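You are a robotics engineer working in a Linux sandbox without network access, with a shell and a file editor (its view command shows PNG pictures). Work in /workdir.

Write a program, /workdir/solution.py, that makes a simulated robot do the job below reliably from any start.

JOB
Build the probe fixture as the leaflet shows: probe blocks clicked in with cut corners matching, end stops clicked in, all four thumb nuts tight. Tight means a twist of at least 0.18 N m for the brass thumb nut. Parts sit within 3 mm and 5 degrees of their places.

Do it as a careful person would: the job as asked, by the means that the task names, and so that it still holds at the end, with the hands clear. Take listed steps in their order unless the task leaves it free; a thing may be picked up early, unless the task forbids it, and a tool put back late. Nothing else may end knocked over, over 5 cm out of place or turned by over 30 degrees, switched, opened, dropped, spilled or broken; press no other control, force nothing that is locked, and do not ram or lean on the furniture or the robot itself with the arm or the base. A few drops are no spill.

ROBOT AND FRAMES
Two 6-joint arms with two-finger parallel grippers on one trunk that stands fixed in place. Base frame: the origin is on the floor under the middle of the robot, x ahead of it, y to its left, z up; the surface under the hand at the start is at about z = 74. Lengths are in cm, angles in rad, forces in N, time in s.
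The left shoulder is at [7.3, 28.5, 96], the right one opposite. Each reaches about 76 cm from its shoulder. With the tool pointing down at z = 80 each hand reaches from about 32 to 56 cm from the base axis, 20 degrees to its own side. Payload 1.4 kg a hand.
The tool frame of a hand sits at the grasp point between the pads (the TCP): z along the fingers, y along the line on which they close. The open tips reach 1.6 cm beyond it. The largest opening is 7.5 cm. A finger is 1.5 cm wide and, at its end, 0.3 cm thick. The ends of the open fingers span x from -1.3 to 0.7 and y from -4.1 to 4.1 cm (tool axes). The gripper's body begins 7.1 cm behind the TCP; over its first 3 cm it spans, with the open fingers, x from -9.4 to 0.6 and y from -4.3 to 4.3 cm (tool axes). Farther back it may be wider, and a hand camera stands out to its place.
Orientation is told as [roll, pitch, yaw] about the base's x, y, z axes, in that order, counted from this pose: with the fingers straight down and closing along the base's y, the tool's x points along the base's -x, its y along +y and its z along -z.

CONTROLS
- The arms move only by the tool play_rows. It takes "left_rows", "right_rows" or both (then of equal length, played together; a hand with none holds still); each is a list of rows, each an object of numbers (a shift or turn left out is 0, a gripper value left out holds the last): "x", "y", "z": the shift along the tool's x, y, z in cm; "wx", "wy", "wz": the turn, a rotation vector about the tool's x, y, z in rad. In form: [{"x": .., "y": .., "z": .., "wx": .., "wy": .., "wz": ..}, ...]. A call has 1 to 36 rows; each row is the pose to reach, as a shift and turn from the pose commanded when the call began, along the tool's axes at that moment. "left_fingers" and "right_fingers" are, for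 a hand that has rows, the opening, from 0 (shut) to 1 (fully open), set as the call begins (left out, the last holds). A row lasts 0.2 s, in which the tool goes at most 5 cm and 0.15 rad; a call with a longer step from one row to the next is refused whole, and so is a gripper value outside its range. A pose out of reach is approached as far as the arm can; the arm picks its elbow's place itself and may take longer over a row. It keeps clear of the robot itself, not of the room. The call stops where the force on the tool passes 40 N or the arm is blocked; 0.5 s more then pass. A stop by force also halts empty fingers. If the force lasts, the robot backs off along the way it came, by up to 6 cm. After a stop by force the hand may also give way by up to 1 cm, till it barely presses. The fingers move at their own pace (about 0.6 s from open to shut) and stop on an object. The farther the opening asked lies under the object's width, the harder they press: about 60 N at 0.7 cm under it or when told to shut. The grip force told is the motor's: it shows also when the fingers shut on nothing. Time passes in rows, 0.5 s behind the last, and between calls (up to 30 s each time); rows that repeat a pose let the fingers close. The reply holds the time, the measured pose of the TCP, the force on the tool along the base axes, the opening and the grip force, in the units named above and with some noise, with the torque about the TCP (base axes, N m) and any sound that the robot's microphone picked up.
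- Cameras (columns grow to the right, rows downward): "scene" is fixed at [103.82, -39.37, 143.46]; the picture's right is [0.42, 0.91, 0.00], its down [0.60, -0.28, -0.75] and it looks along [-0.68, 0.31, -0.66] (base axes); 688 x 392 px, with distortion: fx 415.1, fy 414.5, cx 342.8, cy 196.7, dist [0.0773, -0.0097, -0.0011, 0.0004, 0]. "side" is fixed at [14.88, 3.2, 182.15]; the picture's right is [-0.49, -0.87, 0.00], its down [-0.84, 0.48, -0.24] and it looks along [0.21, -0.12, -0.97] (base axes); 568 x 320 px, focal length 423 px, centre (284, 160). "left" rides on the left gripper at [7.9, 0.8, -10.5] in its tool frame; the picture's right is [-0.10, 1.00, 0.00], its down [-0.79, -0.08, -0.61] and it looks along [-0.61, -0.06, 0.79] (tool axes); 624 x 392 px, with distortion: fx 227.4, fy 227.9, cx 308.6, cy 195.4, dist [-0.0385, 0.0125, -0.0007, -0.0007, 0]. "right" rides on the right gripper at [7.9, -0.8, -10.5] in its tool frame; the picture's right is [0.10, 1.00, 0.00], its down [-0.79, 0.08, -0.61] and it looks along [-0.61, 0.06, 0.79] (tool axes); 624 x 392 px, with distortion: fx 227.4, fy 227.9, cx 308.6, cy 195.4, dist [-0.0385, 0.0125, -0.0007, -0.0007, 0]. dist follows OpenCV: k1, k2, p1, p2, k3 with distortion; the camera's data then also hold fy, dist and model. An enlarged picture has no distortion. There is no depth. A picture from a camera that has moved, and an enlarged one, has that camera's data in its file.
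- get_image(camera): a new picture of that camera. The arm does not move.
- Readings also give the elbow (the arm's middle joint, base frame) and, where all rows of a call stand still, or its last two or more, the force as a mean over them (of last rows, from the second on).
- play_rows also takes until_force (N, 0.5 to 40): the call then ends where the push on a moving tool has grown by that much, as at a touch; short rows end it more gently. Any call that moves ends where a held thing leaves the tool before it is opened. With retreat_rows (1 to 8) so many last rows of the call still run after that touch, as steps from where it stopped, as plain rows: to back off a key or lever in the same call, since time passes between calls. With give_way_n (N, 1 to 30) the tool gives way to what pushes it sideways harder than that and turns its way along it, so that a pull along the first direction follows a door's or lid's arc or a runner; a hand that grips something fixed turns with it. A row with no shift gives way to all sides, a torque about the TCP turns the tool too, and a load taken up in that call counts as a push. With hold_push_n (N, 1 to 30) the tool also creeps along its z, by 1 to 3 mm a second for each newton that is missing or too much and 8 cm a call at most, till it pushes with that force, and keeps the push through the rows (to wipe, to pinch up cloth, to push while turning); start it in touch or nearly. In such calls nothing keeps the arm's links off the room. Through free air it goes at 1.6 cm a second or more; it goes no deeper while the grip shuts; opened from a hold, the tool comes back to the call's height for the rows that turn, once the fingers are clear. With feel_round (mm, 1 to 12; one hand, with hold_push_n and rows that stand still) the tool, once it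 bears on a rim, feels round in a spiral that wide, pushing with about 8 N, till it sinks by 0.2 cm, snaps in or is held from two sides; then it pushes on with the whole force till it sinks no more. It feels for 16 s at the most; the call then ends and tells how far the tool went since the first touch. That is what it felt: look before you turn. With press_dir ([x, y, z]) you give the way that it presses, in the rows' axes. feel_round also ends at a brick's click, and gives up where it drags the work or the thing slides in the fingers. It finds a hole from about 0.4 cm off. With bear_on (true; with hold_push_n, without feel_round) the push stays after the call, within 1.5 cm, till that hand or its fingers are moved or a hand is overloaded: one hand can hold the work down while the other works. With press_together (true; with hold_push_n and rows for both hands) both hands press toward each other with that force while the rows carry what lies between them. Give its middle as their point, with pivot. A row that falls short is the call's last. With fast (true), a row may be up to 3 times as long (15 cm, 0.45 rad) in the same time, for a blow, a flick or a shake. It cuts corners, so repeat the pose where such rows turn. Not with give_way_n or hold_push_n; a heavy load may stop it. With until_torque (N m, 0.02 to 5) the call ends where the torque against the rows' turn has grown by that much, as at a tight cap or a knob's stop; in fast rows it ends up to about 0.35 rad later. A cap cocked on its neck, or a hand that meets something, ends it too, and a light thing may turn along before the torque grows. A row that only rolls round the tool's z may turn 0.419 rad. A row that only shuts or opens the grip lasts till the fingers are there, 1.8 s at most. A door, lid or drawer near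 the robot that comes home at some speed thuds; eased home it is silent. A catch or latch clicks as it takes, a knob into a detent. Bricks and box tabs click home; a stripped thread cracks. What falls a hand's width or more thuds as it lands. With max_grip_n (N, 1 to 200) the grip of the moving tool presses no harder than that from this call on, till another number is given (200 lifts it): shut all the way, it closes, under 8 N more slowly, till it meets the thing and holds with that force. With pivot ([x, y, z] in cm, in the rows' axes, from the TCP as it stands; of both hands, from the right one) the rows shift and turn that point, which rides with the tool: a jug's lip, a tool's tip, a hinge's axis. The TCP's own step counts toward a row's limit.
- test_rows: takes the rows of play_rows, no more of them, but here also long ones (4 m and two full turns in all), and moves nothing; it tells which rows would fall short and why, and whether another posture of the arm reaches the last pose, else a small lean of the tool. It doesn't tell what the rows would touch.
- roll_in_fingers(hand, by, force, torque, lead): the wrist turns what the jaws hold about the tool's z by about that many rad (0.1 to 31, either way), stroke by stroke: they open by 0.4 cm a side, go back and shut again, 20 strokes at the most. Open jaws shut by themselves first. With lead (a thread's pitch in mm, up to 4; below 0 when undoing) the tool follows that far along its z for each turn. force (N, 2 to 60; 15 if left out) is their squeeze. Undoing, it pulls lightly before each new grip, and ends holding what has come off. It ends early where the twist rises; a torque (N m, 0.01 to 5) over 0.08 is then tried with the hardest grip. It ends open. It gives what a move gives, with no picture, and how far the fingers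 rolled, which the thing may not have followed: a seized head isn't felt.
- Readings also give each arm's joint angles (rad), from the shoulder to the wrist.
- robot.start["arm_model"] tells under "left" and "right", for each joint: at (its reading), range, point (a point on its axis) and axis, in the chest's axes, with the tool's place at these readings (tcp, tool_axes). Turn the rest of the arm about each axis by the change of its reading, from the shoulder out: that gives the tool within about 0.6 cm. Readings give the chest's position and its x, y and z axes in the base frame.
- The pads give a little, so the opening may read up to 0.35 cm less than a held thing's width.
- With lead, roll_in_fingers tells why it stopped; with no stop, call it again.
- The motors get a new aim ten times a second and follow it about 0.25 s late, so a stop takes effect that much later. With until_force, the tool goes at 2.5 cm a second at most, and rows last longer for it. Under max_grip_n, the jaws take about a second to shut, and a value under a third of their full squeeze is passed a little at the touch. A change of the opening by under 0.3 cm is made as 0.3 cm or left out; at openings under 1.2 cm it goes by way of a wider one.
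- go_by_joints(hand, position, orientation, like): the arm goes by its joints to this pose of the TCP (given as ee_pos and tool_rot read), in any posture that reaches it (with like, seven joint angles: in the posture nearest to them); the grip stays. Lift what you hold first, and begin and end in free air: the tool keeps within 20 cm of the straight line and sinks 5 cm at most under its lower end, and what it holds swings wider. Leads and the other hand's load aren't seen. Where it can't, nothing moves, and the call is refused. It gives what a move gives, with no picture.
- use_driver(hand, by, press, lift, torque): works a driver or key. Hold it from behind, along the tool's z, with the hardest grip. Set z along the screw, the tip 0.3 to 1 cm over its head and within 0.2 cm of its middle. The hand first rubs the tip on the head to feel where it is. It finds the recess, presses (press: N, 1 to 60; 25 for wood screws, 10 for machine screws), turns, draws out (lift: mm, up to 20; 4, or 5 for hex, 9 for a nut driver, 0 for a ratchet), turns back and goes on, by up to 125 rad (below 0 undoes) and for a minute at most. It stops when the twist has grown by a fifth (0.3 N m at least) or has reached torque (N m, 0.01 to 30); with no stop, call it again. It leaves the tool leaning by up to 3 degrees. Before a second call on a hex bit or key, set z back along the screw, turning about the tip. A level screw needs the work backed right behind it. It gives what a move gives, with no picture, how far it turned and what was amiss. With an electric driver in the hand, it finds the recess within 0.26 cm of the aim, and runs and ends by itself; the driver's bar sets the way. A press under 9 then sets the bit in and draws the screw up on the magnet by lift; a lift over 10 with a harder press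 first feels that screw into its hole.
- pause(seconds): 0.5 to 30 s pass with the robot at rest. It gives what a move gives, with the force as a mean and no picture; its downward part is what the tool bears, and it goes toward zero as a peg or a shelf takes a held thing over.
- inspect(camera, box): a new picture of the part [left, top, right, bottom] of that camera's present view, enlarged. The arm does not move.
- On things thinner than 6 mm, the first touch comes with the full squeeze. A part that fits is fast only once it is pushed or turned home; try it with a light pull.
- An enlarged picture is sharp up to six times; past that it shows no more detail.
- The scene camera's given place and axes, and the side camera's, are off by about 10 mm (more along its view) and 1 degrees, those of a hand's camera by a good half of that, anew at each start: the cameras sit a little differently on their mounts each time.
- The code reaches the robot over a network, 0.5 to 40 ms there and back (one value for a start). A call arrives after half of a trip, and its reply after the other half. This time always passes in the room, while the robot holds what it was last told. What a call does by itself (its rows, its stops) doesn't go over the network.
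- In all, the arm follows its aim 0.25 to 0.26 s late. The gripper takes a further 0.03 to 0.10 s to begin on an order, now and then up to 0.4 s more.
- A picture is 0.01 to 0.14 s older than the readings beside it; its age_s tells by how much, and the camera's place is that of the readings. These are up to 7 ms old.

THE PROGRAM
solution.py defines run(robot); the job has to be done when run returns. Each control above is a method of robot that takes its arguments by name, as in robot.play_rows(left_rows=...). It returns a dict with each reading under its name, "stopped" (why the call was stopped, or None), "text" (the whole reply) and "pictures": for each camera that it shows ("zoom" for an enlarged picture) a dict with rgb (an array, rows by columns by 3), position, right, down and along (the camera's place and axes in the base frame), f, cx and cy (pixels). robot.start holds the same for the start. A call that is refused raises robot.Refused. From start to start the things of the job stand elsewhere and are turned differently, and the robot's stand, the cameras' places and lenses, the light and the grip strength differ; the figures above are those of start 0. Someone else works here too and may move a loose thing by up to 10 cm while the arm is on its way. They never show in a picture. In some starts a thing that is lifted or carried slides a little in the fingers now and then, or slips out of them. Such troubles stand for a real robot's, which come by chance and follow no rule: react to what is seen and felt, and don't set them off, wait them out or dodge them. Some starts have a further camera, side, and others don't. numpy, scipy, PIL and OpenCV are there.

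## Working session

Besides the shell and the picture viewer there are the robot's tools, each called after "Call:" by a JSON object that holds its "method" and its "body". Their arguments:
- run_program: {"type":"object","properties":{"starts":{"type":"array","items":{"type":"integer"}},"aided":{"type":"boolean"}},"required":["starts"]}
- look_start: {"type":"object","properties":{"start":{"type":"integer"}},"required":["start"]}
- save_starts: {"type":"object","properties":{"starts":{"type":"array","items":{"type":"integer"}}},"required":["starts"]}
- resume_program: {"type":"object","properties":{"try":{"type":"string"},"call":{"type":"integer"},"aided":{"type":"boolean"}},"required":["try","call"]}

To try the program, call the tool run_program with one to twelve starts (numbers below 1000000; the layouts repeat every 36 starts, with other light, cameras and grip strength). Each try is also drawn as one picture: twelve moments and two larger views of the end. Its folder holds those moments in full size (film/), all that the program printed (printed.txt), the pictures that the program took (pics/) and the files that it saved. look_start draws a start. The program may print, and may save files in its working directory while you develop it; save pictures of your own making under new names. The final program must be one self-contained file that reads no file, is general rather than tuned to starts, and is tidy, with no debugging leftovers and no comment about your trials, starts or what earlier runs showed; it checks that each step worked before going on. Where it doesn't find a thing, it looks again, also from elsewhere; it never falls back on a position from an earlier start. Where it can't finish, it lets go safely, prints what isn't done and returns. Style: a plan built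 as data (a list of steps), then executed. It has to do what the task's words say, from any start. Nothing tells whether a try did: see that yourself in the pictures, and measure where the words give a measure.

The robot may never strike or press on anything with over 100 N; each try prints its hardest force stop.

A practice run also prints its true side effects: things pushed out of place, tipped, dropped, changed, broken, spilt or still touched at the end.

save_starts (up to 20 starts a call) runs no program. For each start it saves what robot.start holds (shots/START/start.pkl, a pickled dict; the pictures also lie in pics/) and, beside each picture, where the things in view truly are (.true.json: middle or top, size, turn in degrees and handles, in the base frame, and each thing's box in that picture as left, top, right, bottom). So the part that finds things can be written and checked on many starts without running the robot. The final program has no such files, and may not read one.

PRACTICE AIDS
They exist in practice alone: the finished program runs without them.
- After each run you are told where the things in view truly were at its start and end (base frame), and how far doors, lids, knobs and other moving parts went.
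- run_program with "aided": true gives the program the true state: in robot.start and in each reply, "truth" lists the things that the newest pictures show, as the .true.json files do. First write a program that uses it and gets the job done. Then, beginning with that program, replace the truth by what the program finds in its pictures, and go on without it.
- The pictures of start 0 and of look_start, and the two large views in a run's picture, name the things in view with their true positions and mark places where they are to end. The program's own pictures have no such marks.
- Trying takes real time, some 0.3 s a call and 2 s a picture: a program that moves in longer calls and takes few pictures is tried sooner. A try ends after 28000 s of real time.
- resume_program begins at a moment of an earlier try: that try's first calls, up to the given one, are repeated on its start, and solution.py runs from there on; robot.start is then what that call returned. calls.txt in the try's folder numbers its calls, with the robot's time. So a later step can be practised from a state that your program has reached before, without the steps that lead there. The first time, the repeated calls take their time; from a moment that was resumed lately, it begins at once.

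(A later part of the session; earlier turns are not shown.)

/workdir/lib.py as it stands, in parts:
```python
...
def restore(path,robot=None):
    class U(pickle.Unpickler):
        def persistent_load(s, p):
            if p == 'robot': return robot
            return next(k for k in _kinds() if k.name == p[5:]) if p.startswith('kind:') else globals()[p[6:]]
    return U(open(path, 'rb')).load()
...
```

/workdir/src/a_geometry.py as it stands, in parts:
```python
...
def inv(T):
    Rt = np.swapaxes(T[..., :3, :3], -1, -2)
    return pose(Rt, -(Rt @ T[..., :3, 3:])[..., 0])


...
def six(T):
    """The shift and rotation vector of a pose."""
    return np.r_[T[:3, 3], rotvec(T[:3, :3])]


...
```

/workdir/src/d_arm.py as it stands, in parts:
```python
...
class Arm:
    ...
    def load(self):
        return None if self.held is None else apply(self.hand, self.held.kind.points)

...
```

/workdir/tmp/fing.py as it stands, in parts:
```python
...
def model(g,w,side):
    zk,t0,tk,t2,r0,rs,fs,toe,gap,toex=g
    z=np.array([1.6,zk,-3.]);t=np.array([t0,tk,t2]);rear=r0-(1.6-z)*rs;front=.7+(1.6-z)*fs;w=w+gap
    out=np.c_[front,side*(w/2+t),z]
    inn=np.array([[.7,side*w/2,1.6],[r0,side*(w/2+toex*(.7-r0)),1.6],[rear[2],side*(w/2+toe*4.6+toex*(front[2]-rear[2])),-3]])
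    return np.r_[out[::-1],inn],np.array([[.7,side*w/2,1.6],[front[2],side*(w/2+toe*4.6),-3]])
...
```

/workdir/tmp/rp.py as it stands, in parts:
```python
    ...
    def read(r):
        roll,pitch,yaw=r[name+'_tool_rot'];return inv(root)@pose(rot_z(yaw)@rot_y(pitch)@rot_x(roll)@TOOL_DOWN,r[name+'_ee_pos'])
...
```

```bash
cd /workdir && cat src/b_shapes.py src/g_parts.py
```

```text
# ---------------------------------------------------------------- shapes of the kit and the gripper

TABLE_HEIGHT = 74.0
BOARD_TOP, SOCKET_TOP, POST_TOP = 1.8, 2.65, 5.9
BOARD = box(16.0, 23.0, BOARD_TOP - 0.6, BOARD_TOP)
DOTS = [(-3.3, -4.9), (-3.3, 4.9), (3.3, -4.9), (3.3, 4.9)]
SOCKETS = [(-3.3, -1.95), (-3.3, 1.95), (3.3, -1.95), (3.3, 1.95)]
POSTS = [(5.8, 9.2), (5.8, -9.2), (-5.8, 9.2), (-5.8, -9.2)]
BASE = ([box(16.0, 23.0, 0, BOARD_TOP)] + [keyed(2.55, 3.35, 0.62, BOARD_TOP, SOCKET_TOP, at) for at in SOCKETS]
        + [cylinder(0.4, BOARD_TOP, POST_TOP, at) for at in POSTS])

TRAY_TOP = 0.7
TRAY_COLUMNS = (-8.25, -2.75, 2.75, 8.25)
TRAY = ([box(22.6, 22.6, 0, TRAY_TOP)] + [box(2.9, 3.7, TRAY_TOP, 1.4, (8.25, y)) for y in TRAY_COLUMNS]
        + [box(2.4, 1.6, TRAY_TOP, 1.4, (2.5, y)) for y in TRAY_COLUMNS]
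        + [cylinder(0.33, TRAY_TOP, 1.5, (x, y)) for x in (-8.25, -3.0) for y in TRAY_COLUMNS])

LEAFLET_LEAN = 30 * DEG
LEAFLET = box(1.0, 42.6, 0, 30.3, (0.2, 0))

PLATE_TOP = 0.6
POCKETS = [(3.3, 5.25), (3.3, -5.25), (-3.3, 5.25), (-3.3, -5.25)]
PLATE = ([box(14.6, 21.4, 0, PLATE_TOP), box(1.35, 6.9, PLATE_TOP, 2.6)]
         + [box(2.06, 1.38, PLATE_TOP, 1.3, at) for at in POCKETS])

BLOCK = [keyed(2.04, 2.86, 0.48, 0, 0.75), box(2.6, 3.4, 0.75, 1.9), box(1.8, 3.1, 1.9, 3.0)]
SPRING = [cylinder(0.7, 0, 2.6)]
NUT = [cylinder(0.8, 0, 0.95), cylinder(1.28, 0.95, 2.0)]
STOP = [box(1.6, 0.9, 0, 0.7), box(2.1, 1.3, 0.7, 2.0)]

# A finger's sections from its end back: z, rear x, front x, thickness.
FINGER = np.array([[1.6, -0.8, 0.7, 0.28], [-1.0, -3.5, 0.65, 0.79], [-4.2, -7.5, 0.65, 2.15],
                   [-4.7, -9.55, 0.65, 2.25], [-7.1, -9.55, 0.65, 2.25]])
# The rim of a finger's end as its own camera sees it, from the outer face round to the rear edge.
FINGER_RIM = np.array([[0.62, 1.1, -1.7], [0.62, 0.79, -1.0], [0.68, 0.28, 1.6], [0.7, 0.0, 1.6],
                       [-0.58, 0.0, 1.6], [-1.6, 0.0, 0.5]])


def finger_solid(width, side, sections):
    return np.array([[x, side * (width / 2 + t), z] for z, rear, front, thick in sections
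                     for x in (rear, front) for t in (0, thick)])


def gripper_solids(width):
    """Convex pieces of the gripper in the tool's frame."""
    fingers = [finger_solid(width, side, FINGER[i:i + 2]) for side in (-1, 1) for i in range(len(FINGER) - 1)]
    return fingers + [box(10.4, max(8.8, width + 4.6), -9.0, -5.9, (-4.4, 0))]


@functools.lru_cache(maxsize=64)
def gripper_points(width):
    """Balls (places and radii, in the tool's frame) that stand for the gripper, its camera and the wrist."""
    balls = []
    for z in (1.6, 1.3, 1.0, 0.65, 0.3, -0.1, -0.6, -1.2, -1.9, -2.7, -3.7, -4.8, -6.0):
        rear, front, thick = (np.interp(-z, -FINGER[:, 0], column) for column in FINGER[:, 1:].T)
        radius = 0.0 if z > 0.5 else thick / 2
        xs = np.linspace(rear + radius, front - radius, int((front - rear) / max(0.35, 0.8 * thick)) + 2)
        balls += [(x, side * (width / 2 + t), z, radius) for x in xs for side in (-1, 1)
                  for t in {radius, thick - radius}]
    balls += [(x, y, -7.4, 1.5) for x in np.linspace(-8.4, -0.5, 5) for y in np.linspace(-3.4, 3.4, 5)]
    balls += [(-4.4, 0, z, radius) for z, radius in ((-11, 3.4), (-14, 3.6), (-17, 4.2), (-20.5, 4.4), (-24, 4.4))]
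    balls += [(8.7, y, -11.4, 1.9) for y in (-0.8, 0.8)] + [(x, 0, -12.8, 1.9) for x in (0.5, 3.0, 5.5)]
    balls = np.array(balls)
    return balls[:, :3], balls[:, 3] + 0.05 * np.maximum(0.5 - balls[:, 2], 0)


# ---------------------------------------------------------------- the loose parts and how they lie

@dataclass(eq=False)
class Kind:
    """A kind of part.  Its frame has the origin under its middle and z up, as it is to be fitted."""
    name: str
    solids: list
    colours: list           # for each solid: its channel, or None if it doesn't show as a surface
    rounding: float         # radius of the main solid's edges
    lookalikes: list        # turns about the main solid's middle that leave it looking the same
    symmetries: list        # turns about the main solid's middle that give the same part
    closings: tuple         # the tool's yaws, in the part's frame, at which the fingers can take it
    main: int = 1
    bore: float = 0.0       # radius of a hole along z
    count: int = 4
    grip: float = 200.0     # the hardest squeeze for it, N
    weight: float = 0.0     # N, where it matters to the arm
    blur: float = 0.15      # how far a picture may misplace it when it is in the fingers

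    @property
    def colour(self):
        return self.colours[self.main]

    @property
    def middle(self):
        return (self.solids[self.main].min(0) + self.solids[self.main].max(0)) / 2

    @property
    def corners(self):
        return np.concatenate(self.solids)

    def points(self):
        """Its corners and some points of its faces."""
        return np.concatenate([self.corners] + [Hull.of(solid).points[::12] for solid in self.solids])

    @property
    def round(self):
        return len(self.symmetries) > 2

    def copies(self, T):
        """All poses in which the part is just as it is at T."""
        return T @ np.array([about(self.middle, R) for R in self.symmetries])

    def attitudes(self):
        """Orientations, spread over all there are, in which the coloured solids look different."""
        shown = np.concatenate([s for s, c in zip(self.solids, self.colours) if c == self.colour]) - self.middle
        ways = sorted((w for w in itertools.product((0, 1, -1), repeat=3) if any(w)), key=lambda w: np.abs(w).sum())
        probes = unit(np.array(ways) + [0.3, 0.1, 0.2])
        turns, shapes = [], np.zeros((1, len(probes)))
        for way, yaw in itertools.product(ways, np.arange(24) * 15 * DEG):
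            R = rot_z(yaw) @ turn_between(np.add(way, [1e-6, 0, 0]), UP)
            shape = (shown @ R.T @ probes.T).max(0)
            if np.abs(shapes - shape).max(1).min() > 0.12:
                turns.append(R)
                shapes = np.r_[shapes, shape[None]]
        return np.array(turns)


HALF_TURNS = [np.eye(3), rot_z(math.pi), rot_x(math.pi), rot_y(math.pi)]
ALL_ROUND = list(rot_z(np.arange(24) * 15 * DEG))
BLOCKS = [Kind(colour + " probe block", BLOCK, ["black", colour, None], 0.08, HALF_TURNS, HALF_TURNS[:1],
               (0, 90, 180, 270), count=1) for colour in ("green", "blue", "yellow", "red")]
SPRINGS = Kind("spring", SPRING, ["wire"], 0.0, [np.eye(3)], ALL_ROUND + [rot_y(math.pi) @ R for R in ALL_ROUND], (0,), 0,
               grip=12, blur=0.25)
NUTS = Kind("thumb nut", NUT, ["brass", "brass"], 0.12, [np.eye(3), rot_x(math.pi)], ALL_ROUND, (0,), bore=0.42, grip=35)
STOPS = Kind("end stop", STOP, ["orange", "orange"], 0.08, [rot_x(k * math.pi / 2) for k in range(4)], HALF_TURNS[:2], (0, 90))
PLATES = Kind("floating plate", PLATE, [], 0.0, [], HALF_TURNS[:2], (90,), count=1, weight=1.5, blur=0.0)
WARM = [BLOCKS[2], NUTS, STOPS]     # kinds whose colours may be taken for one another
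LOOKS = [BLOCKS[:1], BLOCKS[1:2], BLOCKS[3:], WARM, [SPRINGS]]
GROUNDS = ("tray", "base", PLATES.name)
LETTERING = box(1.6, 17, BOARD_TOP, BOARD_TOP, (-7.0, 0))
DECOYS = {"base": {"orange": BASE, "brass": BASE, "yellow": BASE[1:5],
                   "wire": BASE[1:] + [LETTERING] + [ring(0.7, BOARD_TOP, at) for at in DOTS]},
          "tray": {"wire": TRAY[1:]}, PLATES.name: {"wire": PLATE}}


@dataclass(eq=False)
class Part(Thing):
    kind: Kind = None
    keyed: bool = False     # whether a block's cut corners have been seen
    sure: bool = False      # whether its pose is known well enough to take it
    failures: int = 0

    @property
    def middle(self):
        return apply(self.T, self.kind.middle)


def shrunk(solid, by):
    """A box or cylinder with its faces moved inward."""
    middle, half = (solid.min(0) + solid.max(0)) / 2, np.ptp(solid, axis=0) / 2
    return middle + (solid - middle) * (half - by) / half


def covered(pic, T, points, things):
    """Which of the points (in the frame T) the things hide from the picture's camera."""
    hidden = np.zeros(len(points), bool)
    sight = np.linspace(T[:3, 3], pic.T[:3, 3], 16)
    for thing in things:
        eye, local, line = (apply(inv(thing.T), p) for p in (pic.T[:3, 3], apply(T, points), sight))
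        for solid in thing.solids:
            if norm(np.maximum(np.maximum(solid.min(0) - line, line - solid.max(0)), 0)).min() < 3.2:
                hidden |= Hull.of(solid).hides(eye, local)
    return hidden


def decoys(pic, kind, things, grow=0.0):
    """Mask of the known things that might be taken for a part of this kind."""
    mask = np.zeros_like(pic.hidden)
    for thing in sorted(things, key=lambda thing: (thing.name != "base", thing.name != PLATES.name)):
        if thing.name == PLATES.name:
            mask &= 1 - pic.paint(thing.placed()[:1])
        solids = DECOYS[thing.name].get(kind.colour, []) if thing.name in DECOYS else thing.solids * thing.solid
        pic.paint([apply(thing.T, solid) for solid in solids], grow, mask)
    return mask


def part_contours(kind, things=()):
    """A function that gives the visible edges of a part of this kind, in the frame of its middle."""
    solids = [solid - kind.middle for solid in kind.solids]
    shown = [(solid, colour) for solid, colour in zip(solids, kind.colours) if colour]

    def contours(pic, T):
        eye, found = apply(inv(T), pic.T[:3, 3]), []
        for solid, colour in shown:
            rounding = kind.rounding if solid is solids[kind.main] else 0.0
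            rim = outline(pic, T, shrunk(solid, rounding), colour.replace("black", "dark"), 4.0, rounding=rounding,
                          glossy=colour != "wire")
            edges = [rim]
            sharp = Hull.of(solid).edges[(Hull.of(solid).sides @ np.r_[eye, 1] > 0.2 * norm(eye)).all(1)]
            if len(sharp) and colour == kind.colour != "wire":
                edges.append(chain(pic, T, sharp[:, 0], sharp[:, 1], None, 6.0, max_reach=3))
            for edge in edges:
                drop = covered(pic, T, edge.points, things)
                for other, other_colour in shown:
                    if other is not solid:
                        beyond = 6 * unit(edge.points - eye) * (other_colour == colour and edge is rim)
                        drop |= Hull.of(other).hides(eye, edge.points + beyond)
                found.append(edge.only(~drop))
        for z in (-kind.middle[2], kind.corners[:, 2].max() - kind.middle[2]):
            if kind.bore and (eye[2] - z) * np.sign(z) > 0.3 * norm(eye):
                found.append(outline(pic, T, ring(kind.bore, z - 0.05 * np.sign(z)), "dark", 3.0, max_reach=8))
        return found

    return contours


def agreement(kind, pics, T, things=(), colours=None):
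    """For each picture: the area (cm^2) that shows the colours that the part at T would, and the area in view."""
    sums = np.zeros((len(pics), 2))
    for k, pic in enumerate(pics):
        eye = apply(inv(T), pic.T[:3, 3])
        for solid, colour in zip(kind.solids, kind.colours):
            if colour and colour in (colours or [colour]):
                hull = Hull.of(solid)
                area = hull.normals @ unit(eye - kind.middle)
                points, area = hull.points[area > 0], area[area > 0]
                uv = pic.project(apply(T, points))
                seen = pic.inside(uv, 0) & (sample(pic.hidden, uv) == 0) & ~covered(pic, T, points, things)
                for other, other_colour in zip(kind.solids, kind.colours):
                    if other is not solid and other_colour:
                        seen &= ~Hull.of(other).hides(eye, points)
                sums[k] += (area * seen) @ sample(pic.channel(colour), uv), area @ seen
    return sums


def meeting_point(pics, rays, guess):
    """The point nearest to the cameras' rays (with the guess as a weak prior), and how far they miss it."""
    across = [np.eye(3) - np.outer(ray, ray) for ray in unit(rays)]
    A = sum(across) + np.diag([1e-4, 1e-4, 0.02])
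    point = guess + np.linalg.solve(A, sum(P @ (pic.T[:3, 3] - guess) for P, pic in zip(across, pics)))
    return point, max(norm(P @ (pic.T[:3, 3] - point)) for P, pic in zip(across, pics))


def rough_poses(kind, pics, guess, things):
    """Poses (of the middle) for a part near the guess, those first whose outlines cover its colour best."""
    shown = [s - kind.middle for s, c in zip(kind.solids, kind.colours) if c == kind.colour]
    results, maps = [], []
    for pic in pics:
        value = (pic.channel(kind.colour) - 0.5) * (pic.hidden == 0)
        value = np.where(decoys(pic, kind, things) > 0, np.minimum(value, 0), value).astype(np.float32)
        n = len(value) // 3
        small = Picture({"rgb": np.zeros((44, 44, 3), np.uint8), "f": pic.f / 3, "cx": 22, "cy": 22}, pic.T)
        maps.append((cv2.resize(value[:3 * n, :3 * n], (n, n), interpolation=cv2.INTER_AREA), small))
    for R in kind.attitudes:
        placed, rays, score = [guess + solid @ R.T for solid in shown], [], 0.0
        for pic, (value, small) in zip(pics, maps):
            match = cv2.matchTemplate(value, small.paint(placed).astype(np.float32), cv2.TM_CCORR)
            match = match * (3 / CLOSEUP_SCALE) ** 2
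            away = (np.arange(len(match)) - (len(match) - 1) / 2) * 3 / CLOSEUP_SCALE
            _, best, _, (u, v) = cv2.minMaxLoc(match - 0.05 * (away ** 2 + away[:, None] ** 2))
            rays.append(pic.rays(pic.centre + away[[u, v]] * CLOSEUP_SCALE))
            score += best
        point, miss = meeting_point(pics, np.array(rays), guess)
        results.append((score - 2 * max(miss - 0.2, 0), pose(R, point)))
    return [T for _, T in sorted(results, key=lambda result: -result[0])]


def resting_side(T):
    """The axis of the frame T (with its sign) that points most nearly up, and the angle that it leans by."""
    k = np.argmax(np.abs(T[2, :3]))
    return np.eye(3)[k] * np.sign(T[2, k]), math.acos(min(abs(T[2, k]), 1))


def levelled(T, up):
    """The pose T, tipped about its origin till its direction `up` is upright."""
    return pose(turn_between(T[:3, :3] @ up, UP) @ T[:3, :3], T[:3, 3])


def prior_of(T, across, upward, tilt, yaw):
    """Information, in the axes of T, for these deviations in the room's level and upright directions."""
    R = np.kron(np.eye(2), T[:3, :3])
    return R.T @ np.diag(1 / np.square([across, across, upward, tilt, tilt, yaw])) @ R


def resting_gap(kind, T, things):
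    """How far the part at T floats over (above 0) or sinks into (below 0) the table and the things."""
    points = apply(T, kind.points)
    slabs = [Thing("", thing.solids[:1], thing.T) for thing in things if thing.name in GROUNDS]
    return min([points[:, 2].min()] + [slab.distance(points).min() for slab in slabs])


def find_pose(kind, pics, guess, things):
    """The pose of a part near the guess, from close-ups; also how well it matches, and its area score."""
    to_middle, play = shift(*kind.middle), 0.12 * CLOSEUP_SCALE if len(pics) > 1 else 1e-3
    contours = part_contours(kind, [thing for thing in things if thing.name in GROUNDS])

    def judged(T, level, reaches):
        prior = prior_of(T, 0.6, 0.6, 0.002 if level else 0.1, 0.1)
        fit = fit_pose(pics, contours, T, prior, reaches, play=play)
        area, seen = agreement(kind, fit.pics, fit.T @ inv(to_middle), things).sum(0)
        misfit = max(abs(resting_gap(kind, fit.T @ inv(to_middle), things)) - 0.3, 0)
        return area - 0.4 * seen + 6 * fit.matched - 3 * misfit + (0.7 if level else 0), level, fit

    starts, sides = [], []
    for T in rough_poses(kind, pics, guess, things):
        side, lean = resting_side(T)
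        side = tuple(side) if lean < 0.01 else "leaning"
        if sides.count(side) < (3 if side == "leaning" else 1 + (len(sides) < 4)):
            sides.append(side)
            starts.append((T, side != "leaning"))
    results = sorted((judged(T, level, (10, 6, 3)) for T, level in starts), key=lambda result: -result[0])
    results += [judged(fit.T, False, (8, 5, 3)) for _, level, fit in results[:2]]
    results.sort(key=lambda result: -result[0])
    finalists = [next(r for r in results if r[1] == level) for level in (True, False)]
    score, level, fit = max((judged(fit.T @ pose(R), level, (4, 2.5)) for _, level, fit in finalists
                             for R in kind.lookalikes), key=lambda result: result[0])
    T = fit.T @ inv(to_middle)
    area, seen = agreement(kind, fit.pics, T, things, [kind.colour]).sum(0)
    return T, fit, score, area / max(seen, 1e-3)


def identify(kinds, pics, guess, things, least):
    """The part of one of these kinds that close-ups show near the guess, if they show one."""
    kind, (T, fit, score, fill) = max(((kind, find_pose(kind, pics, guess, things)) for kind in kinds), key=lambda r: r[1][2])
    gap, level = resting_gap(kind, T, things), resting_side(T)[1] < 0.01
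    log("identify", kind.name, len(pics), apply(T, kind.middle), "up", T[2, :3], "yaw", round(yaw_of(T) / DEG), f"m {fit.matched:.2f} fill {fill:.2f} score {score:.1f} gap {gap:.2f}")
    pics_out(fit.pics, kind.name, [apply(T, s) for s in kind.solids])
    if fill < 0.45 or fit.matched < least or gap < (-0.55 if level else -0.8) or fit.count < 15:
        return None
    if level and gap < 0.6:
        way = pics[0].T[:3, 3] - guess if len(pics) == 1 else UP
        T = shift(*(-gap * way / way[2])) @ T
    return Part(kind.name, kind.solids, T, kind=kind, sure=len(pics) > 1 and level and fit.matched > 0.6 and abs(gap) < 0.4)


def key_evidence(part, pic, things):
    """How much more of its foot's edges (cm) a close-up shows of a block as it is taken to lie than turned end for end.

    None if the block isn't there.
    """
    body = replace(part.kind, colours=[None, part.kind.colour, None])
    T, _, fill = track(body, pic, part.T, things, prior_of(part.T, 0.4, 0.15, 0.03, 0.05), 0.8)
    if fill < 0.45:
        return None
    grey = cv2.GaussianBlur(np.log(pic.rgb.mean(-1).astype(np.float32) + 8), (0, 0), 0.9)
    slope = np.dstack([cv2.Sobel(grey, -1, *order) for order in ((1, 0), (0, 1))]) / 8
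    sole, top = BLOCK[0][[0, 1, 2, 5, 4, 3]], BLOCK[0][[6, 7, 8, 11, 10, 9]]
    lines, scores = [], []
    for P in (T, T @ pose(rot_z(math.pi))):
        edge, eye = chain(pic, P, np.r_[sole, sole], np.r_[np.roll(sole, 1, 0), top], None, 1.0), apply(inv(P), pic.T[:3, 3])
        edge = edge.only(~(Hull.of(BLOCK[0]).hides(eye, edge.points) | Hull.of(BLOCK[1]).hides(eye, edge.points, 0.08)
                           | covered(pic, P, edge.points, things)))
        uv = pic.project(apply(P, edge.points))
        along = (pic.project(apply(P, edge.points + 0.01 * edge.directions)) - uv) * 100 / CLOSEUP_SCALE
        lines.append((uv, np.c_[along[:, 1], -along[:, 0]]))
    for (uv, across), (rival, _) in zip(lines, lines[::-1]):
        own = (norm(uv[:, None] - rival) > 3).all(1) & (sample(pic.hidden, uv) == 0) if len(uv) else np.zeros(0, bool)
        if not own.any():
            return 0.0
        normal = unit(across[own])[:, None]
        step = np.abs((sample(slope, uv[own, None] + normal * np.arange(-5, 6)[:, None]) * normal).sum(-1))
        sharpness = np.clip((step[:, 3:8].max(1) - step[:, [0, 1, -2, -1]].mean(1)) / 0.05, -0.3, 1)
        scores.append((sharpness - 0.35) @ norm(across[own]) / CLOSEUP_SCALE)
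    pics_out([pic], f"key {scores[0] - scores[1]:.2f}", [apply(T, BLOCK[0])])
    return scores[0] - scores[1]


def track(kind, pic, T, things, prior, reach):
    """Refits a part's pose in one close-up, within `reach` of T.  Also tells how much of it shows its colour."""
    to_middle = shift(*kind.middle)
    value = ((pic.channel(kind.colour) - 0.5) * (pic.hidden == 0)).astype(np.float32)
    mask = pic.paint([apply(T, s) for s, colour in zip(kind.solids, kind.colours) if colour == kind.colour])
    n = int(reach * CLOSEUP_SCALE)
    match = cv2.matchTemplate(np.pad(value, n), mask.astype(np.float32), cv2.TM_CCORR) / CLOSEUP_SCALE ** 2
    away = np.arange(-n, n + 1) / CLOSEUP_SCALE
    u, v = cv2.minMaxLoc(match - 0.3 * (away ** 2 + away[:, None] ** 2))[3]
    start = shift(*pic.T[:3, :2] @ away[[u, v]]) @ T @ to_middle
    fit = fit_pose([pic], part_contours(kind, things), start, prior, (7, 5, 3, 2.5, 2.5), centre=T @ to_middle)
    T = fit.T @ inv(to_middle)
    area, seen = agreement(kind, [pic], T, things, [kind.colour])[0]
    return T, fit, area / max(seen, 0.3)


def displacement(before, after, solids):
    """How far (cm) the solids' edges have shifted from one close-up to another that is cut out alike."""
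    def edges(pic):
        grey = np.log(pic.channel("rgb") + 20)
        return np.sqrt(norm(np.concatenate([cv2.Sobel(grey, -1, *order) for order in ((1, 0), (0, 1))], -1)))

    n = int(0.7 * CLOSEUP_SCALE)
    mask = before.paint(solids, 3) & (1 - cv2.dilate(before.hidden, disc(3)))
    match = cv2.matchTemplate(edges(after), edges(before)[n:-n, n:-n], cv2.TM_CCOEFF_NORMED, mask=mask[n:-n, n:-n])
    _, likeness, _, place = cv2.minMaxLoc(np.nan_to_num(match))
    log("displacement", np.subtract(place, n), round(likeness, 2))
    return norm(np.subtract(place, n)) / CLOSEUP_SCALE if likeness > 0.4 else np.inf
```

```bash
cd /workdir && cat exp/dev.py exp/dev2.py exp/full.py exp/stop.py exp/res.py lib.py build.sh tmp/ed.py; cat lg; ls runs
```

```text
import pickle, time, os, sys, traceback
np.set_printoptions(precision=2, suppress=True, linewidth=200)
_LOG = open('log.txt', 'a', buffering=1)
class Rec:
    """records calls for offline replay"""
    def __init__(s, robot):
        s._r = robot; s.start = robot.start; s.Refused = robot.Refused; s.n = 0; s.t = robot.start.get('t', 0)
        s._f = open('rec.pkl', 'wb'); s._dump(('start', {}, robot.start)); s.npic = 0
    def _dump(s, item):
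        name, kw, r = item
        if isinstance(r, dict):
            r = dict(r); r['pictures'] = {k: {**v, 'rgb': cv2.imencode('.png', v['rgb'])[1]} for k, v in (r.get('pictures') or {}).items()}
        pickle.dump((name, kw, r), s._f); s._f.flush()
    def __getattr__(s, name):
        def call(**kw):
            s.n += 1
            try: r = getattr(s._r, name)(**kw)
            except s.Refused as e:
                s._dump((name, kw, str(e))); raise
            s._dump((name, kw, r)); s.t = r.get('t', s.t)
            return r
        return call
_ROBOT = [None]
def log(*a):
    r = _ROBOT[0]
    print(f'[{r.n} {r.t:.0f}s]' if r else '', *a, file=_LOG)
def dev(robot):
    _ROBOT[0] = robot if 'npic' in vars(robot) else Rec(robot)
    return _ROBOT[0]
def keep(name, obj):
    pickle.dump(obj, open(name + '.pkl', 'wb'))
def packpic(p, **kw):
    return dict(rgb=p.rgb, f=p.f, cx=p.centre[0] + .5, cy=p.centre[1] + .5, T=p.T, **kw)
def _kinds(): return BLOCKS + [SPRINGS, NUTS, STOPS]
def snap(state, tag):
    class P(pickle.Pickler):
        def persistent_id(s, o):
            if isinstance(o, Rec): return 'robot'
            if isinstance(o, Kind): return 'kind:' + o.name
            if isinstance(o, type) and globals().get(o.__name__) is o: return 'class:' + o.__name__
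    P(open(f'snap_{tag}.pkl', 'wb')).dump(state)
    log('SNAP', tag, 'call', _ROBOT[0].n)
def restore(robot, path):
    class U(pickle.Unpickler):
        def persistent_load(s, p):
            if p == 'robot': return robot
            return next(k for k in _kinds() if k.name == p[5:]) if p.startswith('kind:') else globals()[p[6:]]
    return U(open('/workdir/runs/' + path, 'rb')).load()

def _kinds(): return BLOCKS + [SPRINGS, NUTS, STOPS, PLATES]
_NP = [0]
def pics_out(pics, tag, solids=()):
    if not _ROBOT[0]: return
    for pic in pics:
        im = pic.rgb.copy()
        for so in solids:
            so = so[pic.depth(so) > 1]
            if len(so) > 2: cv2.polylines(im, [cv2.convexHull((np.clip(pic.project(so), -3000, 3000) * 16).astype(np.int32))], True, (255, 0, 255), 1, cv2.LINE_AA, 4)
        t = f'{_ROBOT[0].n} {tag}'
        cv2.putText(im, t, (4, 16), 0, .45, (0, 0, 0), 3); cv2.putText(im, t, (4, 16), 0, .45, (255, 255, 0), 1)
        _NP[0] += 1; cv2.imwrite(f'v{_ROBOT[0].n:04d}_{_NP[0]:04d}.jpg', im[..., ::-1])
def checkpoint(cell, k):
    for p in cell.wides + cell.views: p.channels = {}
    snap(cell, str(k))
    log('CPU', round(time.process_time()), 'wall', round(time.time() - _T0))
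    if k >= STOP_AT: raise SystemExit0()
class SystemExit0(Exception): pass
_T0 = time.time()
STOP_AT = 99

_run0 = run
def run(robot):
    robot = dev(robot)
    try: _run0(robot)
    except SystemExit0: pass
    except Exception: print(traceback.format_exc()[-1200:]); log(traceback.format_exc())
STOP_AT = 99
ATTEMPTS = 4

def run(robot):
    robot = dev(robot)
    try:
        cell = restore(robot, SNAP)
        if 'prepare' in globals(): prepare(cell)
        for k in range(FROM, len(PLAN)):
            trouble = carry_out(cell, PLAN[k])
            if trouble: print('gave up', PLAN[k].task, trouble); break
            log('DONE', PLAN[k].task); checkpoint(cell, k + 1)
        withdraw(cell)
    except SystemExit0: pass
    except Exception: print(traceback.format_exc()[-1200:]); log(traceback.format_exc())
"""offline helpers: exec(open('lib.py').read())"""
import glob,pickle,sys,os,json
for _f in sorted(glob.glob('/workdir/src/[a-z]_*.py')):exec(compile(open(_f).read(),_f,'exec'))
np.set_printoptions(precision=2,suppress=True,linewidth=200)
def log(*a):print(*a)
def records(d):
    f=open(d+'/rec.pkl','rb')
    while True:
        try:n,kw,r=pickle.load(f)
        except Exception:return
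        yield n,kw,r
def decode(r):
    if isinstance(r,dict):r={**r,'pictures':{k:{**v,'rgb':cv2.imdecode(v['rgb'],1)} for k,v in r['pictures'].items()}}
    return r
def save(img,name='/workdir/tmp/a.png'):cv2.imwrite(name,np.ascontiguousarray(img[...,::-1]))
def tile(imgs,cols,scale=1):
    imgs=[cv2.resize(i,None,fx=scale,fy=scale,interpolation=cv2.INTER_AREA if scale<1 else cv2.INTER_CUBIC) for i in imgs]
    h=max(i.shape[0] for i in imgs);w=max(i.shape[1] for i in imgs)
    out=np.zeros((h*((len(imgs)+cols-1)//cols),w*cols,3),np.uint8)
    for k,i in enumerate(imgs):out[k//cols*h:k//cols*h+i.shape[0],k%cols*w:k%cols*w+i.shape[1]]=i
    return out
def draw(img,pic,solids,col=(255,0,255),s=1):
    for so in solids:
        uv=(np.clip(pic.project(so),-3000,3000)+.5)*s-.5
        cv2.polylines(img,[cv2.convexHull((uv*16).astype(np.int32))],True,col,1,cv2.LINE_AA,4)
    return img
def label(img,t):
    cv2.putText(img,str(t),(4,16),0,.5,(0,0,0),3);cv2.putText(img,str(t),(4,16),0,.5,(255,255,0),1);return img
def unpack(d):return Picture(d,d['T'])
def tri(obs):
    A=np.zeros((3,3));b=np.zeros(3);L=[]
    for p,uv in obs:
        d=unit(p.rays(uv));P=np.eye(3)-np.outer(d,d);A+=P;b+=P@p.T[:3,3];L.append((P,p.T[:3,3]))
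    X=np.linalg.solve(A,b);return X,round(max(norm(P@(X-o)) for P,o in L),3)
def solve_dims(obs,g0):
    """obs: list of (picture, [(expr, uv)])"""
    from scipy.optimize import least_squares
    names=list(g0);x0=list(g0.values())
    for p,o in obs:
        X=np.array([eval(a,dict(g0)) for a,b in o],float);U=np.array([(np.array(b)-p.centre)/p.f for a,b in o])
        ok,r,t=cv2.solvePnP(X,U,np.eye(3),None,flags=cv2.SOLVEPNP_SQPNP);x0+=[*t.ravel(),*r.ravel()]
    def res(x):
        g=dict(zip(names,x));out=[]
        for k,(p,o) in enumerate(obs):
            c=apply(motion(x[len(names)+6*k:][:6]),[eval(a,g) for a,b in o]);out.append((c[:,:2]/c[:,2:]*p.f+p.centre-[b for a,b in o]).ravel())
        return np.concatenate(out)
    s=least_squares(res,x0,loss='soft_l1');print({n:round(float(v),2) for n,v in zip(names,s.x)},res(s.x).std().round(2))
def _kinds(): return BLOCKS + [SPRINGS, NUTS, STOPS]
def restore(path,robot=None):
    class U(pickle.Unpickler):
        def persistent_load(s, p):
            if p == 'robot': return robot
            return next(k for k in _kinds() if k.name == p[5:]) if p.startswith('kind:') else globals()[p[6:]]
    return U(open(path, 'rb')).load()
def unpack(d):
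    p=Picture(d,d['T'])
    if 'hidden' in d:p.hidden=d['hidden']
    return p
def _kinds(): return BLOCKS + [SPRINGS, NUTS, STOPS, PLATES]
def pics_out(*a,**k):pass
#!/bin/bash
# build.sh [experiment files...]
cd /workdir; cat src/[a-z]_*.py "$@" > solution.py; python3 -m py_compile solution.py
def sub(p,*pairs):
    p='/workdir/'+p;s=open(p).read()
    for a,b in pairs:
        assert s.count(a)==1,(p,a,s.count(a))
        s=s.replace(a,b)
    open(p,'w').write(s)
def between(p,a,b,new):
    p='/workdir/'+p;s=open(p).read();i=s.index(a);j=s.index(b,i) if b else len(s)
    open(p,'w').write(s[:i]+new+s[j:])
#!/bin/bash
# lg run_start from to [exclude]
awk -v a=${2:-0} -v b=${3:-99999} '{n=$1; gsub(/\[/,"",n); if (n+0>=a && n+0<=b) print}' runs/$1/log.txt | grep -vE "${4:-marks|SNAP|CPU|lifted|heat|fingers (left|right)}" | sed -E 's/ +/ /g; s/\[ /\[/g; s/ \]/\]/g; s/ probe block//; s/^\[([0-9]+) [0-9]+s\]/\1/' | cut -c1-${W:-150}
002_start1
004_start0
005_start0
007_start0
007_start15
007_start21
007_start3
008_start2
009_start3
010_start1
010_start21
011_start21
012_start21
012_start3
013_start21
014_start10
014_start16
014_start22
014_start26
014_start35
014_start7
015_start0
016_start0
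017_start0
018_start0
019_start0
020_start0
021_start0
022_start7
023_start10
023_start12
023_start16
023_start21
023_start22
023_start25
023_start26
023_start35
023_start4
024_start0
024_start18
025_start18
026_start18
027_start18
028_start0
028_start18
029_start0
029_start18
029_start20
029_start28
029_start31
029_start33
030_start0
030_start18
031_start12
031_start14
031_start19
031_start2
031_start21
031_start24
031_start5
032_start0
032_start18
032_start20
032_start28
032_start31
032_start33
```

```bash
cd /workdir && cat > tmp/t.py <<'E'
exec(open('/workdir/lib.py').read())
for s in (0,18,20,28,31,33):
    c=restore(f'runs/032_start{s}/snap_0.pkl')
    tr=json.load(open(glob.glob(f'shots/{s}/pics/*scene.true.json')[0]))
    tr=tr if isinstance(tr,list) else tr.get('things',tr)
    b=[t for t in tr if 'base' in json.dumps(t)[:80] or 'board' in json.dumps(t)[:80]]
    print(s,'root',c.arms[1].root[:3,3],'board in base (calib R)',six(inv(c.trunk.T))*[1,1,1,57,57,57], 'L',six(c.arms[0].root@inv(c.arms[0].model.mount))*[1,1,1,57,57,57])
    print('   ',[ {k:v for k,v in t.items() if k!='box'} for t in b][:1])
E
OMP_NUM_THREADS=1 python3 tmp/t.py; cat src/c_vision.py
```

```text
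0 root [  6.01 -30.    96.  ] board in base (calib R) [43.68 -2.3  73.88  0.01  0.91 -0.18] L [45.24 -2.09 73.48 -0.25  0.88  0.01]
    []
18 root [  6.01 -30.03  95.99] board in base (calib R) [42.54 14.23 74.25  0.65  0.42  1.1 ] L [44.92 12.05 73.78 -0.08  0.44 -0.5 ]
    []
20 root [  6.01 -30.01  95.99] board in base (calib R) [48.96 -2.93 73.94  0.45  0.43 -1.01] L [48.95 -1.94 73.27 -0.06  0.81 -0.02]
    []
28 root [  6. -30.  96.] board in base (calib R) [39.8  13.4  73.91  0.82  0.56 -0.03] L [39.8  12.75 73.9  -0.33  0.26 -0.38]
    []
31 root [  6.01 -29.99  96.02] board in base (calib R) [37.96  7.66 74.05  0.17  1.   -0.59] L [40.44  7.98 73.22 -0.11  0.8   0.19]
    []
33 root [  6.   -30.02  95.99] board in base (calib R) [37.43  7.82 74.38  0.13  0.98  0.33] L [38.32  7.98 73.57 -0.36  1.04  0.03]
    []

# ---------------------------------------------------------------- pictures and shape fitting

def sample(image, uv):
    uv = np.asarray(uv, np.float32)
    grid = uv[None] if uv.ndim == 2 else uv
    out = cv2.remap(image, grid[..., 0], grid[..., 1], cv2.INTER_LINEAR, borderMode=cv2.BORDER_REPLICATE)
    return out[0] if uv.ndim == 2 else out


def camera_pose(data):
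    u, _, v = np.linalg.svd(np.array([data["right"], data["down"], data["along"]], float).T)
    return pose(u @ v, data["position"])


def straightened(data):
    """A camera's picture without the distortion of its lens."""
    K = np.array([[data["f"], 0, data["cx"] - 0.5], [0, data["f"], data["cy"] - 0.5], [0, 0, 1]])
    return {**data, "rgb": cv2.undistort(data["rgb"], K, np.array(data.get("dist", np.zeros(5)), float))}


def disc(radius):
    size = 2 * max(int(round(radius)), 0) + 1
    return cv2.getStructuringElement(cv2.MORPH_ELLIPSE, (size, size))


class Picture:
    """An undistorted picture, its camera's pose T, and the pixels that the gripper hides."""

    def __init__(self, data, T):
        self.rgb, self.T = data["rgb"], T
        self.f, self.centre = data["f"], np.array([data["cx"], data["cy"]]) - 0.5
        self.size = np.array(self.rgb.shape[1::-1])
        self.hidden = np.zeros(self.rgb.shape[:2], np.uint8)
        self.explained = self.hidden.copy()
        self.channels = {}

    def project(self, points):
        c = apply(inv(self.T), points)
        return c[..., :2] / np.maximum(c[..., 2:], 0.5) * self.f + self.centre

    def depth(self, points):
        return apply(inv(self.T), points)[..., 2]

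    def rays(self, uv):
        xy = (np.asarray(uv, float) - self.centre) / self.f
        return np.concatenate([xy, np.ones_like(xy[..., :1])], -1) @ self.T[:3, :3].T

    def on_plane(self, uv, z):
        d = self.rays(uv)
        return self.T[:3, 3] + d * ((z - self.T[2, 3]) / np.minimum(d[..., 2:], -1e-3))

    def inside(self, uv, border=2):
        return ((uv > border) & (uv < self.size - 1 - border)).all(-1)

    def paint(self, solids, grow=0.0, mask=None):
        """Mask of the outlines of convex solids, grown by so many pixels."""
        mask = np.zeros_like(self.hidden) if mask is None else mask
        for solid in solids:
            solid = solid[self.depth(solid) > 1.0]
            if len(solid) > 2:
                hull = cv2.convexHull((np.clip(self.project(solid), -6000, 6000) * 8).astype(np.int32))
                cv2.fillConvexPoly(mask, hull, 1, cv2.LINE_8, 3)
                if grow >= 0.5:
                    cv2.polylines(mask, [hull], True, 1, int(2 * grow), cv2.LINE_8, 3)
        return mask

    def closeup(self, point, span):
        """The square of this width around a point, seen head-on at a fixed number of pixels to the cm."""
        way = point - self.T[:3, 3]
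        T = pose(turn_between(self.T[:3, 2], way) @ self.T[:3, :3], self.T[:3, 3])
        n, f = int(span * CLOSEUP_SCALE), CLOSEUP_SCALE * max(norm(way), 5.0)
        crop = Picture({"rgb": np.zeros((n, n, 3), np.uint8), "f": f, "cx": n / 2, "cy": n / 2}, T)
        uv = self.project(T[:3, 3] + 20 * crop.rays(np.stack(np.meshgrid(np.arange(n), np.arange(n)), -1)))
        crop.rgb = sample(cv2.GaussianBlur(self.rgb, (0, 0), max(0.35 * self.f / f, 0.1)), uv)
        crop.hidden = sample(self.hidden, uv) | ~self.inside(uv, 0)
        return crop

    def moved(self, pixels):
        """The same picture with its optical centre shifted."""
        twin = copy.copy(self)
        twin.centre = self.centre + pixels
        return twin

    def channel(self, name):
        """A picture that is about 1 on things of the named colour and 0 elsewhere."""
        if name not in self.channels:
            if name == "rgb":
                self.channels[name] = cv2.GaussianBlur(self.rgb.astype(np.float32), (0, 0), 0.7)
            else:
                r, g, b = cv2.split(self.channel("rgb"))
                self.channels[name] = CHANNELS[name](r, g, b, np.maximum(np.maximum(r, g), b)).astype(np.float32)
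        return self.channels[name]


CLOSEUP_SCALE = 30


def ramp(x, low, high):
    return np.clip((x - low) / (high - low), 0, 1)


def wiry(r, g, b, v, scale=CLOSEUP_SCALE):
    """High where a picture with so many pixels to the cm is dense with thin lines."""
    grey = (r + g + b) / 3
    high, low = (cv2.morphologyEx(grey, op, disc(0.17 * scale)) for op in (cv2.MORPH_CLOSE, cv2.MORPH_OPEN))
    contrast = (high - low) / (high + 40)
    usual = cv2.dilate(cv2.GaussianBlur(contrast, (0, 0), 0.2 * scale), np.ones((int(1.4 * scale),) * 2))
    lines = ramp(contrast / np.clip(0.6 * usual, 0.1, 0.3), 0.42, 1.0)
    lines = cv2.morphologyEx(cv2.morphologyEx(lines, cv2.MORPH_CLOSE, disc(0.3 * scale)), cv2.MORPH_OPEN, disc(0.2 * scale))
    return cv2.GaussianBlur(lines, (0, 0), 0.04 * scale)


def blackish(r, g, b, v):
    """High where the picture is grey and much darker than the things around."""
    return ramp(v / (cv2.blur(cv2.dilate(v, np.ones((15, 15))), (61, 61)) + 10), 0.5, 0.22) \
        * ramp((v - np.minimum(np.minimum(r, g), b)) / (v + 20), 0.4, 0.25)


CHANNELS = {
    "board": lambda r, g, b, v: ramp((r - b) / (v + 20), 0.03, 0.33) * ramp((r - g) / (v + 20), 0.03, 0.14),
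    "orange": lambda r, g, b, v: ramp((r - b) / (v + 20), 0.10, 0.45) * ramp((g - b) / (v + 20), 0.04, 0.11)
    * ramp((r + 50 * ramp(r, 232, 252) - g) / (v + 20), 0.08, 0.22),
    "red": lambda r, g, b, v: ramp((r - g) / (v + 20), 0.10, 0.40) * ramp((g - b) / (v + 20), 0.14, 0.07),
    "green": lambda r, g, b, v: ramp((g - np.maximum(r, b * 0.9)) / (v + 20), 0.07, 0.24),
    "blue": lambda r, g, b, v: ramp((b - (r + g) / 2) / (v + 20), 0.14, 0.34),
    "yellow": lambda r, g, b, v: ramp((g - b) / (v + 20), 0.07, 0.32) * ramp((g - r) / (v + 20), 0.14, 0.04)
    * ramp((g - b + 3) / (np.abs(r - b) + 6), 0.42, 0.55),
    "light": lambda r, g, b, v: np.minimum(np.minimum(r, g), b) / 120,
    "dark": lambda r, g, b, v: -np.log(v + 15) * 1.5,
    "brass": lambda r, g, b, v: np.maximum(
        ramp((r - b) / (v + 20), 0.12, 0.40) * ramp((g - b) / (np.abs(r - b) + 6), 0.25, 0.45),
        ramp(g, 225, 248) * (0.5 + ramp(r - b, 5, 40) / 2)),
    "wire": wiry,
    "distant wire": functools.partial(wiry, scale=17),
    "black": blackish,
}


@dataclass
class Contour:
    """Points on a model edge with their directions; the named channel is high on their inner side."""
    points: np.ndarray
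    directions: np.ndarray
    channel: str = None
    rounding: float = 0.0
    max_reach: float = 1e3
    least: float = 0.2
    glossy: bool = False    # whether glare may turn the inner side white

    def only(self, keep, **changes):
        return replace(self, points=self.points[keep], directions=self.directions[keep], **changes)


def outline(pic, T, solid, channel, step=5.0, **options):
    """The contour of a convex solid (given in the frame T) as the picture's camera sees it."""
    rays = unit(apply(inv(pic.T) @ T, solid))
    c = rays @ turn_between(UP, rays.sum(0))
    xy = c[:, :2] / np.maximum(c[:, 2:], 0.02) * 1000
    i = cv2.convexHull(xy.astype(np.float32), returnPoints=False, clockwise=False)[:, 0]
    return chain(pic, T, solid[i], solid[np.roll(i, -1)], channel, step, **options)


def chain(pic, T, starts, ends, channel, step=5.0, **options):
    """The contour along straight pieces."""
    depth = np.maximum(pic.depth(apply(T, (starts + ends) / 2)), 8.0)
    length = norm(ends - starts) * pic.f / depth + 1e-9
    total = np.r_[0, np.cumsum(length)]
    n = int(np.clip(total[-1] / step, 14, 300))
    t = (np.arange(n) + 0.5) * total[-1] / n
    k = np.searchsorted(total, t) - 1
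    along = ends[k] - starts[k]
    return Contour(starts[k] + along * ((t - total[k]) / length[k])[:, None], unit(along), channel, **options)


def peak(profile, weight):
    """Index (with fraction) and height of each row's weighted maximum."""
    k = np.argmax((profile * weight)[:, 1:-1], 1) + 1
    rows = np.arange(len(k))
    a, b, c = profile[rows, k - 1], profile[rows, k], profile[rows, k + 1]
    return k + np.clip(0.5 * (a - c) / np.minimum(a - 2 * b + c, -1e-6), -1, 1), b


def find_edges(pic, T, contour, reach, hidden):
    """Seeks the picture's edges across a contour: points, normals, places found, seen, found."""
    world = apply(T, contour.points)
    uv, depth = pic.project(world), pic.depth(world)
    tangent = unit(pic.project(world + 0.01 * contour.directions @ T[:3, :3].T) - uv)
    normal = np.c_[tangent[:, 1], -tangent[:, 0]]
    bulge = normal * (contour.rounding * pic.f / np.maximum(depth, 1))[:, None]
    uv = uv + bulge
    pace = max(0.5, reach / 12)

    def profile(image, at, offsets):
        grid = at[:, None] + normal[:, None] * offsets[None, :, None]
        return sum(sample(image, grid + tangent[:, None] * k) for k in (-1.5, 0, 1.5)) / 3

    def colour_edge(at, offsets, weight):
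        p = profile(pic.channel("rgb"), at, np.r_[offsets[0] - 0.5, offsets, offsets[-1] + 0.5])
        k, height = peak(norm(p[:, 2:] - p[:, :-2]), weight)
        return at + normal * (offsets[0] + 0.5 * k)[:, None], height

    if contour.channel:
        offsets = np.arange(-reach - 4 * pace, reach + 4.01 * pace, pace)
        p = profile(pic.channel(contour.channel), uv, offsets)
        fall = (p[:, :-6] + p[:, 1:-5] - p[:, 5:-1] - p[:, 6:]) / 2
        if contour.glossy:
            p = profile(pic.channel("rgb"), uv, offsets)
            glare = ramp(p[:, :-6].min(-1), 150, 220) * ramp((p[:, 1:-5] - p[:, 5:-1]).max(-1), 5, 40)
            fall = np.maximum(fall, 0.7 * glare)
        offsets = offsets[3:-3]
        k, height = peak(fall, 1 - 0.35 * (offsets / reach) ** 2)
        edge, found = uv + normal * (offsets[0] + pace * k)[:, None], height > contour.least
        if reach < 6 and contour.channel != "wire":
            offsets = np.arange(-2, 2.01, 0.5)
            edge = colour_edge(edge, offsets, 1 - 0.12 * offsets ** 2)[0]
    else:
        offsets = np.arange(-reach - 0.5, reach + 0.51, 0.5)
        edge, height = colour_edge(uv, offsets, 1 - 0.3 * (offsets / reach) ** 2)
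        found = height > 5
    seen = pic.inside(uv) & (depth > 4) & (sample(hidden, uv) == 0)
    return contour.points, normal, edge - bulge, seen, seen & found & pic.inside(edge) & (sample(hidden, edge) == 0)


@dataclass
class Fit:
    T: np.ndarray
    information: np.ndarray
    matched: float
    count: int
    pics: list


def fit_pose(pics, contours, T, spread, reaches, hidden=None, centre=None, play=1e-3):
    """Moves the pose T till the model's contours lie on the pictures' edges.

    spread holds the prior's deviations about `centre` (T if left out) in the model's axes, or its
    information matrix; reaches the search distances in pixels, one a round.  Each picture may
    shift by about `play` pixels.
    """
    centre = T if centre is None else centre
    prior = np.eye(6 + 2 * len(pics)) / play ** 2
    prior[:6, :6] = np.diag(1 / np.square(spread)) if np.ndim(spread) == 1 else spread
    hidden = hidden or [pic.hidden for pic in pics]
    shifts = np.zeros((len(pics), 2))
    for reach in reaches:
        edges, seen = [], 0
        for k, (pic, mask) in enumerate(zip(pics, hidden)):
            found_here = [(np.zeros((0, 3)), np.zeros((0, 2)), np.zeros((0, 2)))]
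            for contour in contours(pic, T):
                if reach <= contour.max_reach and len(contour.points):
                    points, normal, edge, visible, found = find_edges(pic.moved(shifts[k]), T, contour, reach, mask)
                    found_here.append((points[found], normal[found], edge[found]))
                    seen += visible.sum() if contour.channel else found.sum()
            edges.append([np.concatenate(column) for column in zip(*found_here)])
        if sum(len(e[0]) for e in edges) < 8:
            return Fit(T, np.zeros((6, 6)), 0.0, 0, pics)
        for scale in (reach / 2, reach / 4, reach / 5):
            rows, errors = [], []
            for k, (pic, (points, normal, edge)) in enumerate(zip(pics, edges)):
                M = inv(pic.T) @ T
                c = apply(M, points)
                xy = c[:, :2] / c[:, 2:]
                errors.append(((xy * pic.f + pic.centre + shifts[k] - edge) * normal).sum(1))
                slope = (np.c_[normal, -(normal * xy).sum(1)] * pic.f / c[:, 2:]) @ M[:3, :3]
                rows.append(np.c_[slope, np.cross(points, slope), np.kron(np.eye(len(pics))[k], normal)])
            J, error, scale = np.concatenate(rows), np.concatenate(errors), max(scale, 0.6)
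            weight = 1 / (1 + (error / scale) ** 2) ** 2 / (1.5 * scale) ** 2
            information = (J.T * weight) @ J
            state = np.r_[six(inv(centre) @ T), shifts.ravel()]
            step = np.linalg.solve(information + prior, -J.T @ (weight * error) - prior @ state)
            T, shifts = T @ motion(step[:6]), shifts + step[6:].reshape(-1, 2)
    count = int((np.abs(error + J @ step) < 1.3).sum())
    return Fit(T, information[:6, :6], count / max(seen, 1), count, [pic.moved(s) for pic, s in zip(pics, shifts)])
```

```bash
cd /workdir; python3 - <<'E'
import json,glob
for s in (0,18,20,28,31,33):
    f=glob.glob(f'/workdir/shots/{s}/**/*scene.true.json',recursive=True)[0]
    tr=json.load(open(f))
    print(s,[json.dumps(t)[:150] for t in (tr if isinstance(tr,list) else tr['things']) if 'fixture' in json.dumps(t) or 'base' in json.dumps(t)])
E
```

```text
0 []
18 []
20 []
28 []
31 []
33 []
```

```bash
cd /workdir && ls shots/33 shots/33/pics; head -c 900 shots/33/pics/*scene.true.json; echo; cat runs/032_start33/printed.txt | head -30
```

```text
shots/33:
pics
start.pkl

shots/33/pics:
000_left.json
000_left.png
000_left.true.json
000_right.json
000_right.png
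000_right.true.json
000_scene.json
000_scene.png
000_scene.true.json
000_side.json
000_side.png
000_side.true.json
{"time_s": 0.0, "things": [{"name": "white floating plate", "centre": [38.4, 40.0, 75.3], "size": [21.4, 14.6, 2.6], "yaw": -136.0, "tilt": 0, "foot_top_z": [74.0, 76.6], "box": [159, 128, 250, 215]}, {"name": "steel spring", "centre": [33.5, -31.5, 76.0], "size": [1.4, 1.4, 2.6], "yaw": -29.0, "tilt": 0, "foot_top_z": [74.7, 77.3], "box": [476, 212, 486, 220]}, {"name": "steel spring", "centre": [28.3, -14.1, 76.0], "size": [1.4, 1.4, 2.6], "yaw": 34.0, "tilt": 0, "foot_top_z": [74.7, 77.3], "box": [405, 223, 412, 232]}, {"name": "steel spring", "centre": [21.2, 9.0, 75.3], "size": [1.4, 1.4, 2.6], "yaw": 0.0, "tilt": 0, "foot_top_z": [74.0, 76.6], "box": [307, 240, 314, 249]}, {"name": "steel spring", "centre": [36.8, -40.4, 75.3], "size": [1.4, 1.4, 2.6], "yaw": 144.0, "tilt": 0, "foot_top_z": [74.0, 76.6], "box": [510, 205, 521, 213]}, {"name": "red probe block", "centre": [46.3, -25
Gave up: no way was found to take a green probe block to its place. Not done: click in the green probe block; click in the blue probe block; click in the yellow probe block; click in the red probe block; put a spring on the far left post; put a spring on the far right post; put a spring on the near left post; put a spring on the near right post; lay the floating plate on the springs; tighten a thumb nut on the far left post; tighten a thumb nut on the far right post; tighten a thumb nut on the near left post; tighten a thumb nut on the near right post; click in end stop 1; click in end stop 2; click in end stop 3; click in end stop 4.
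```

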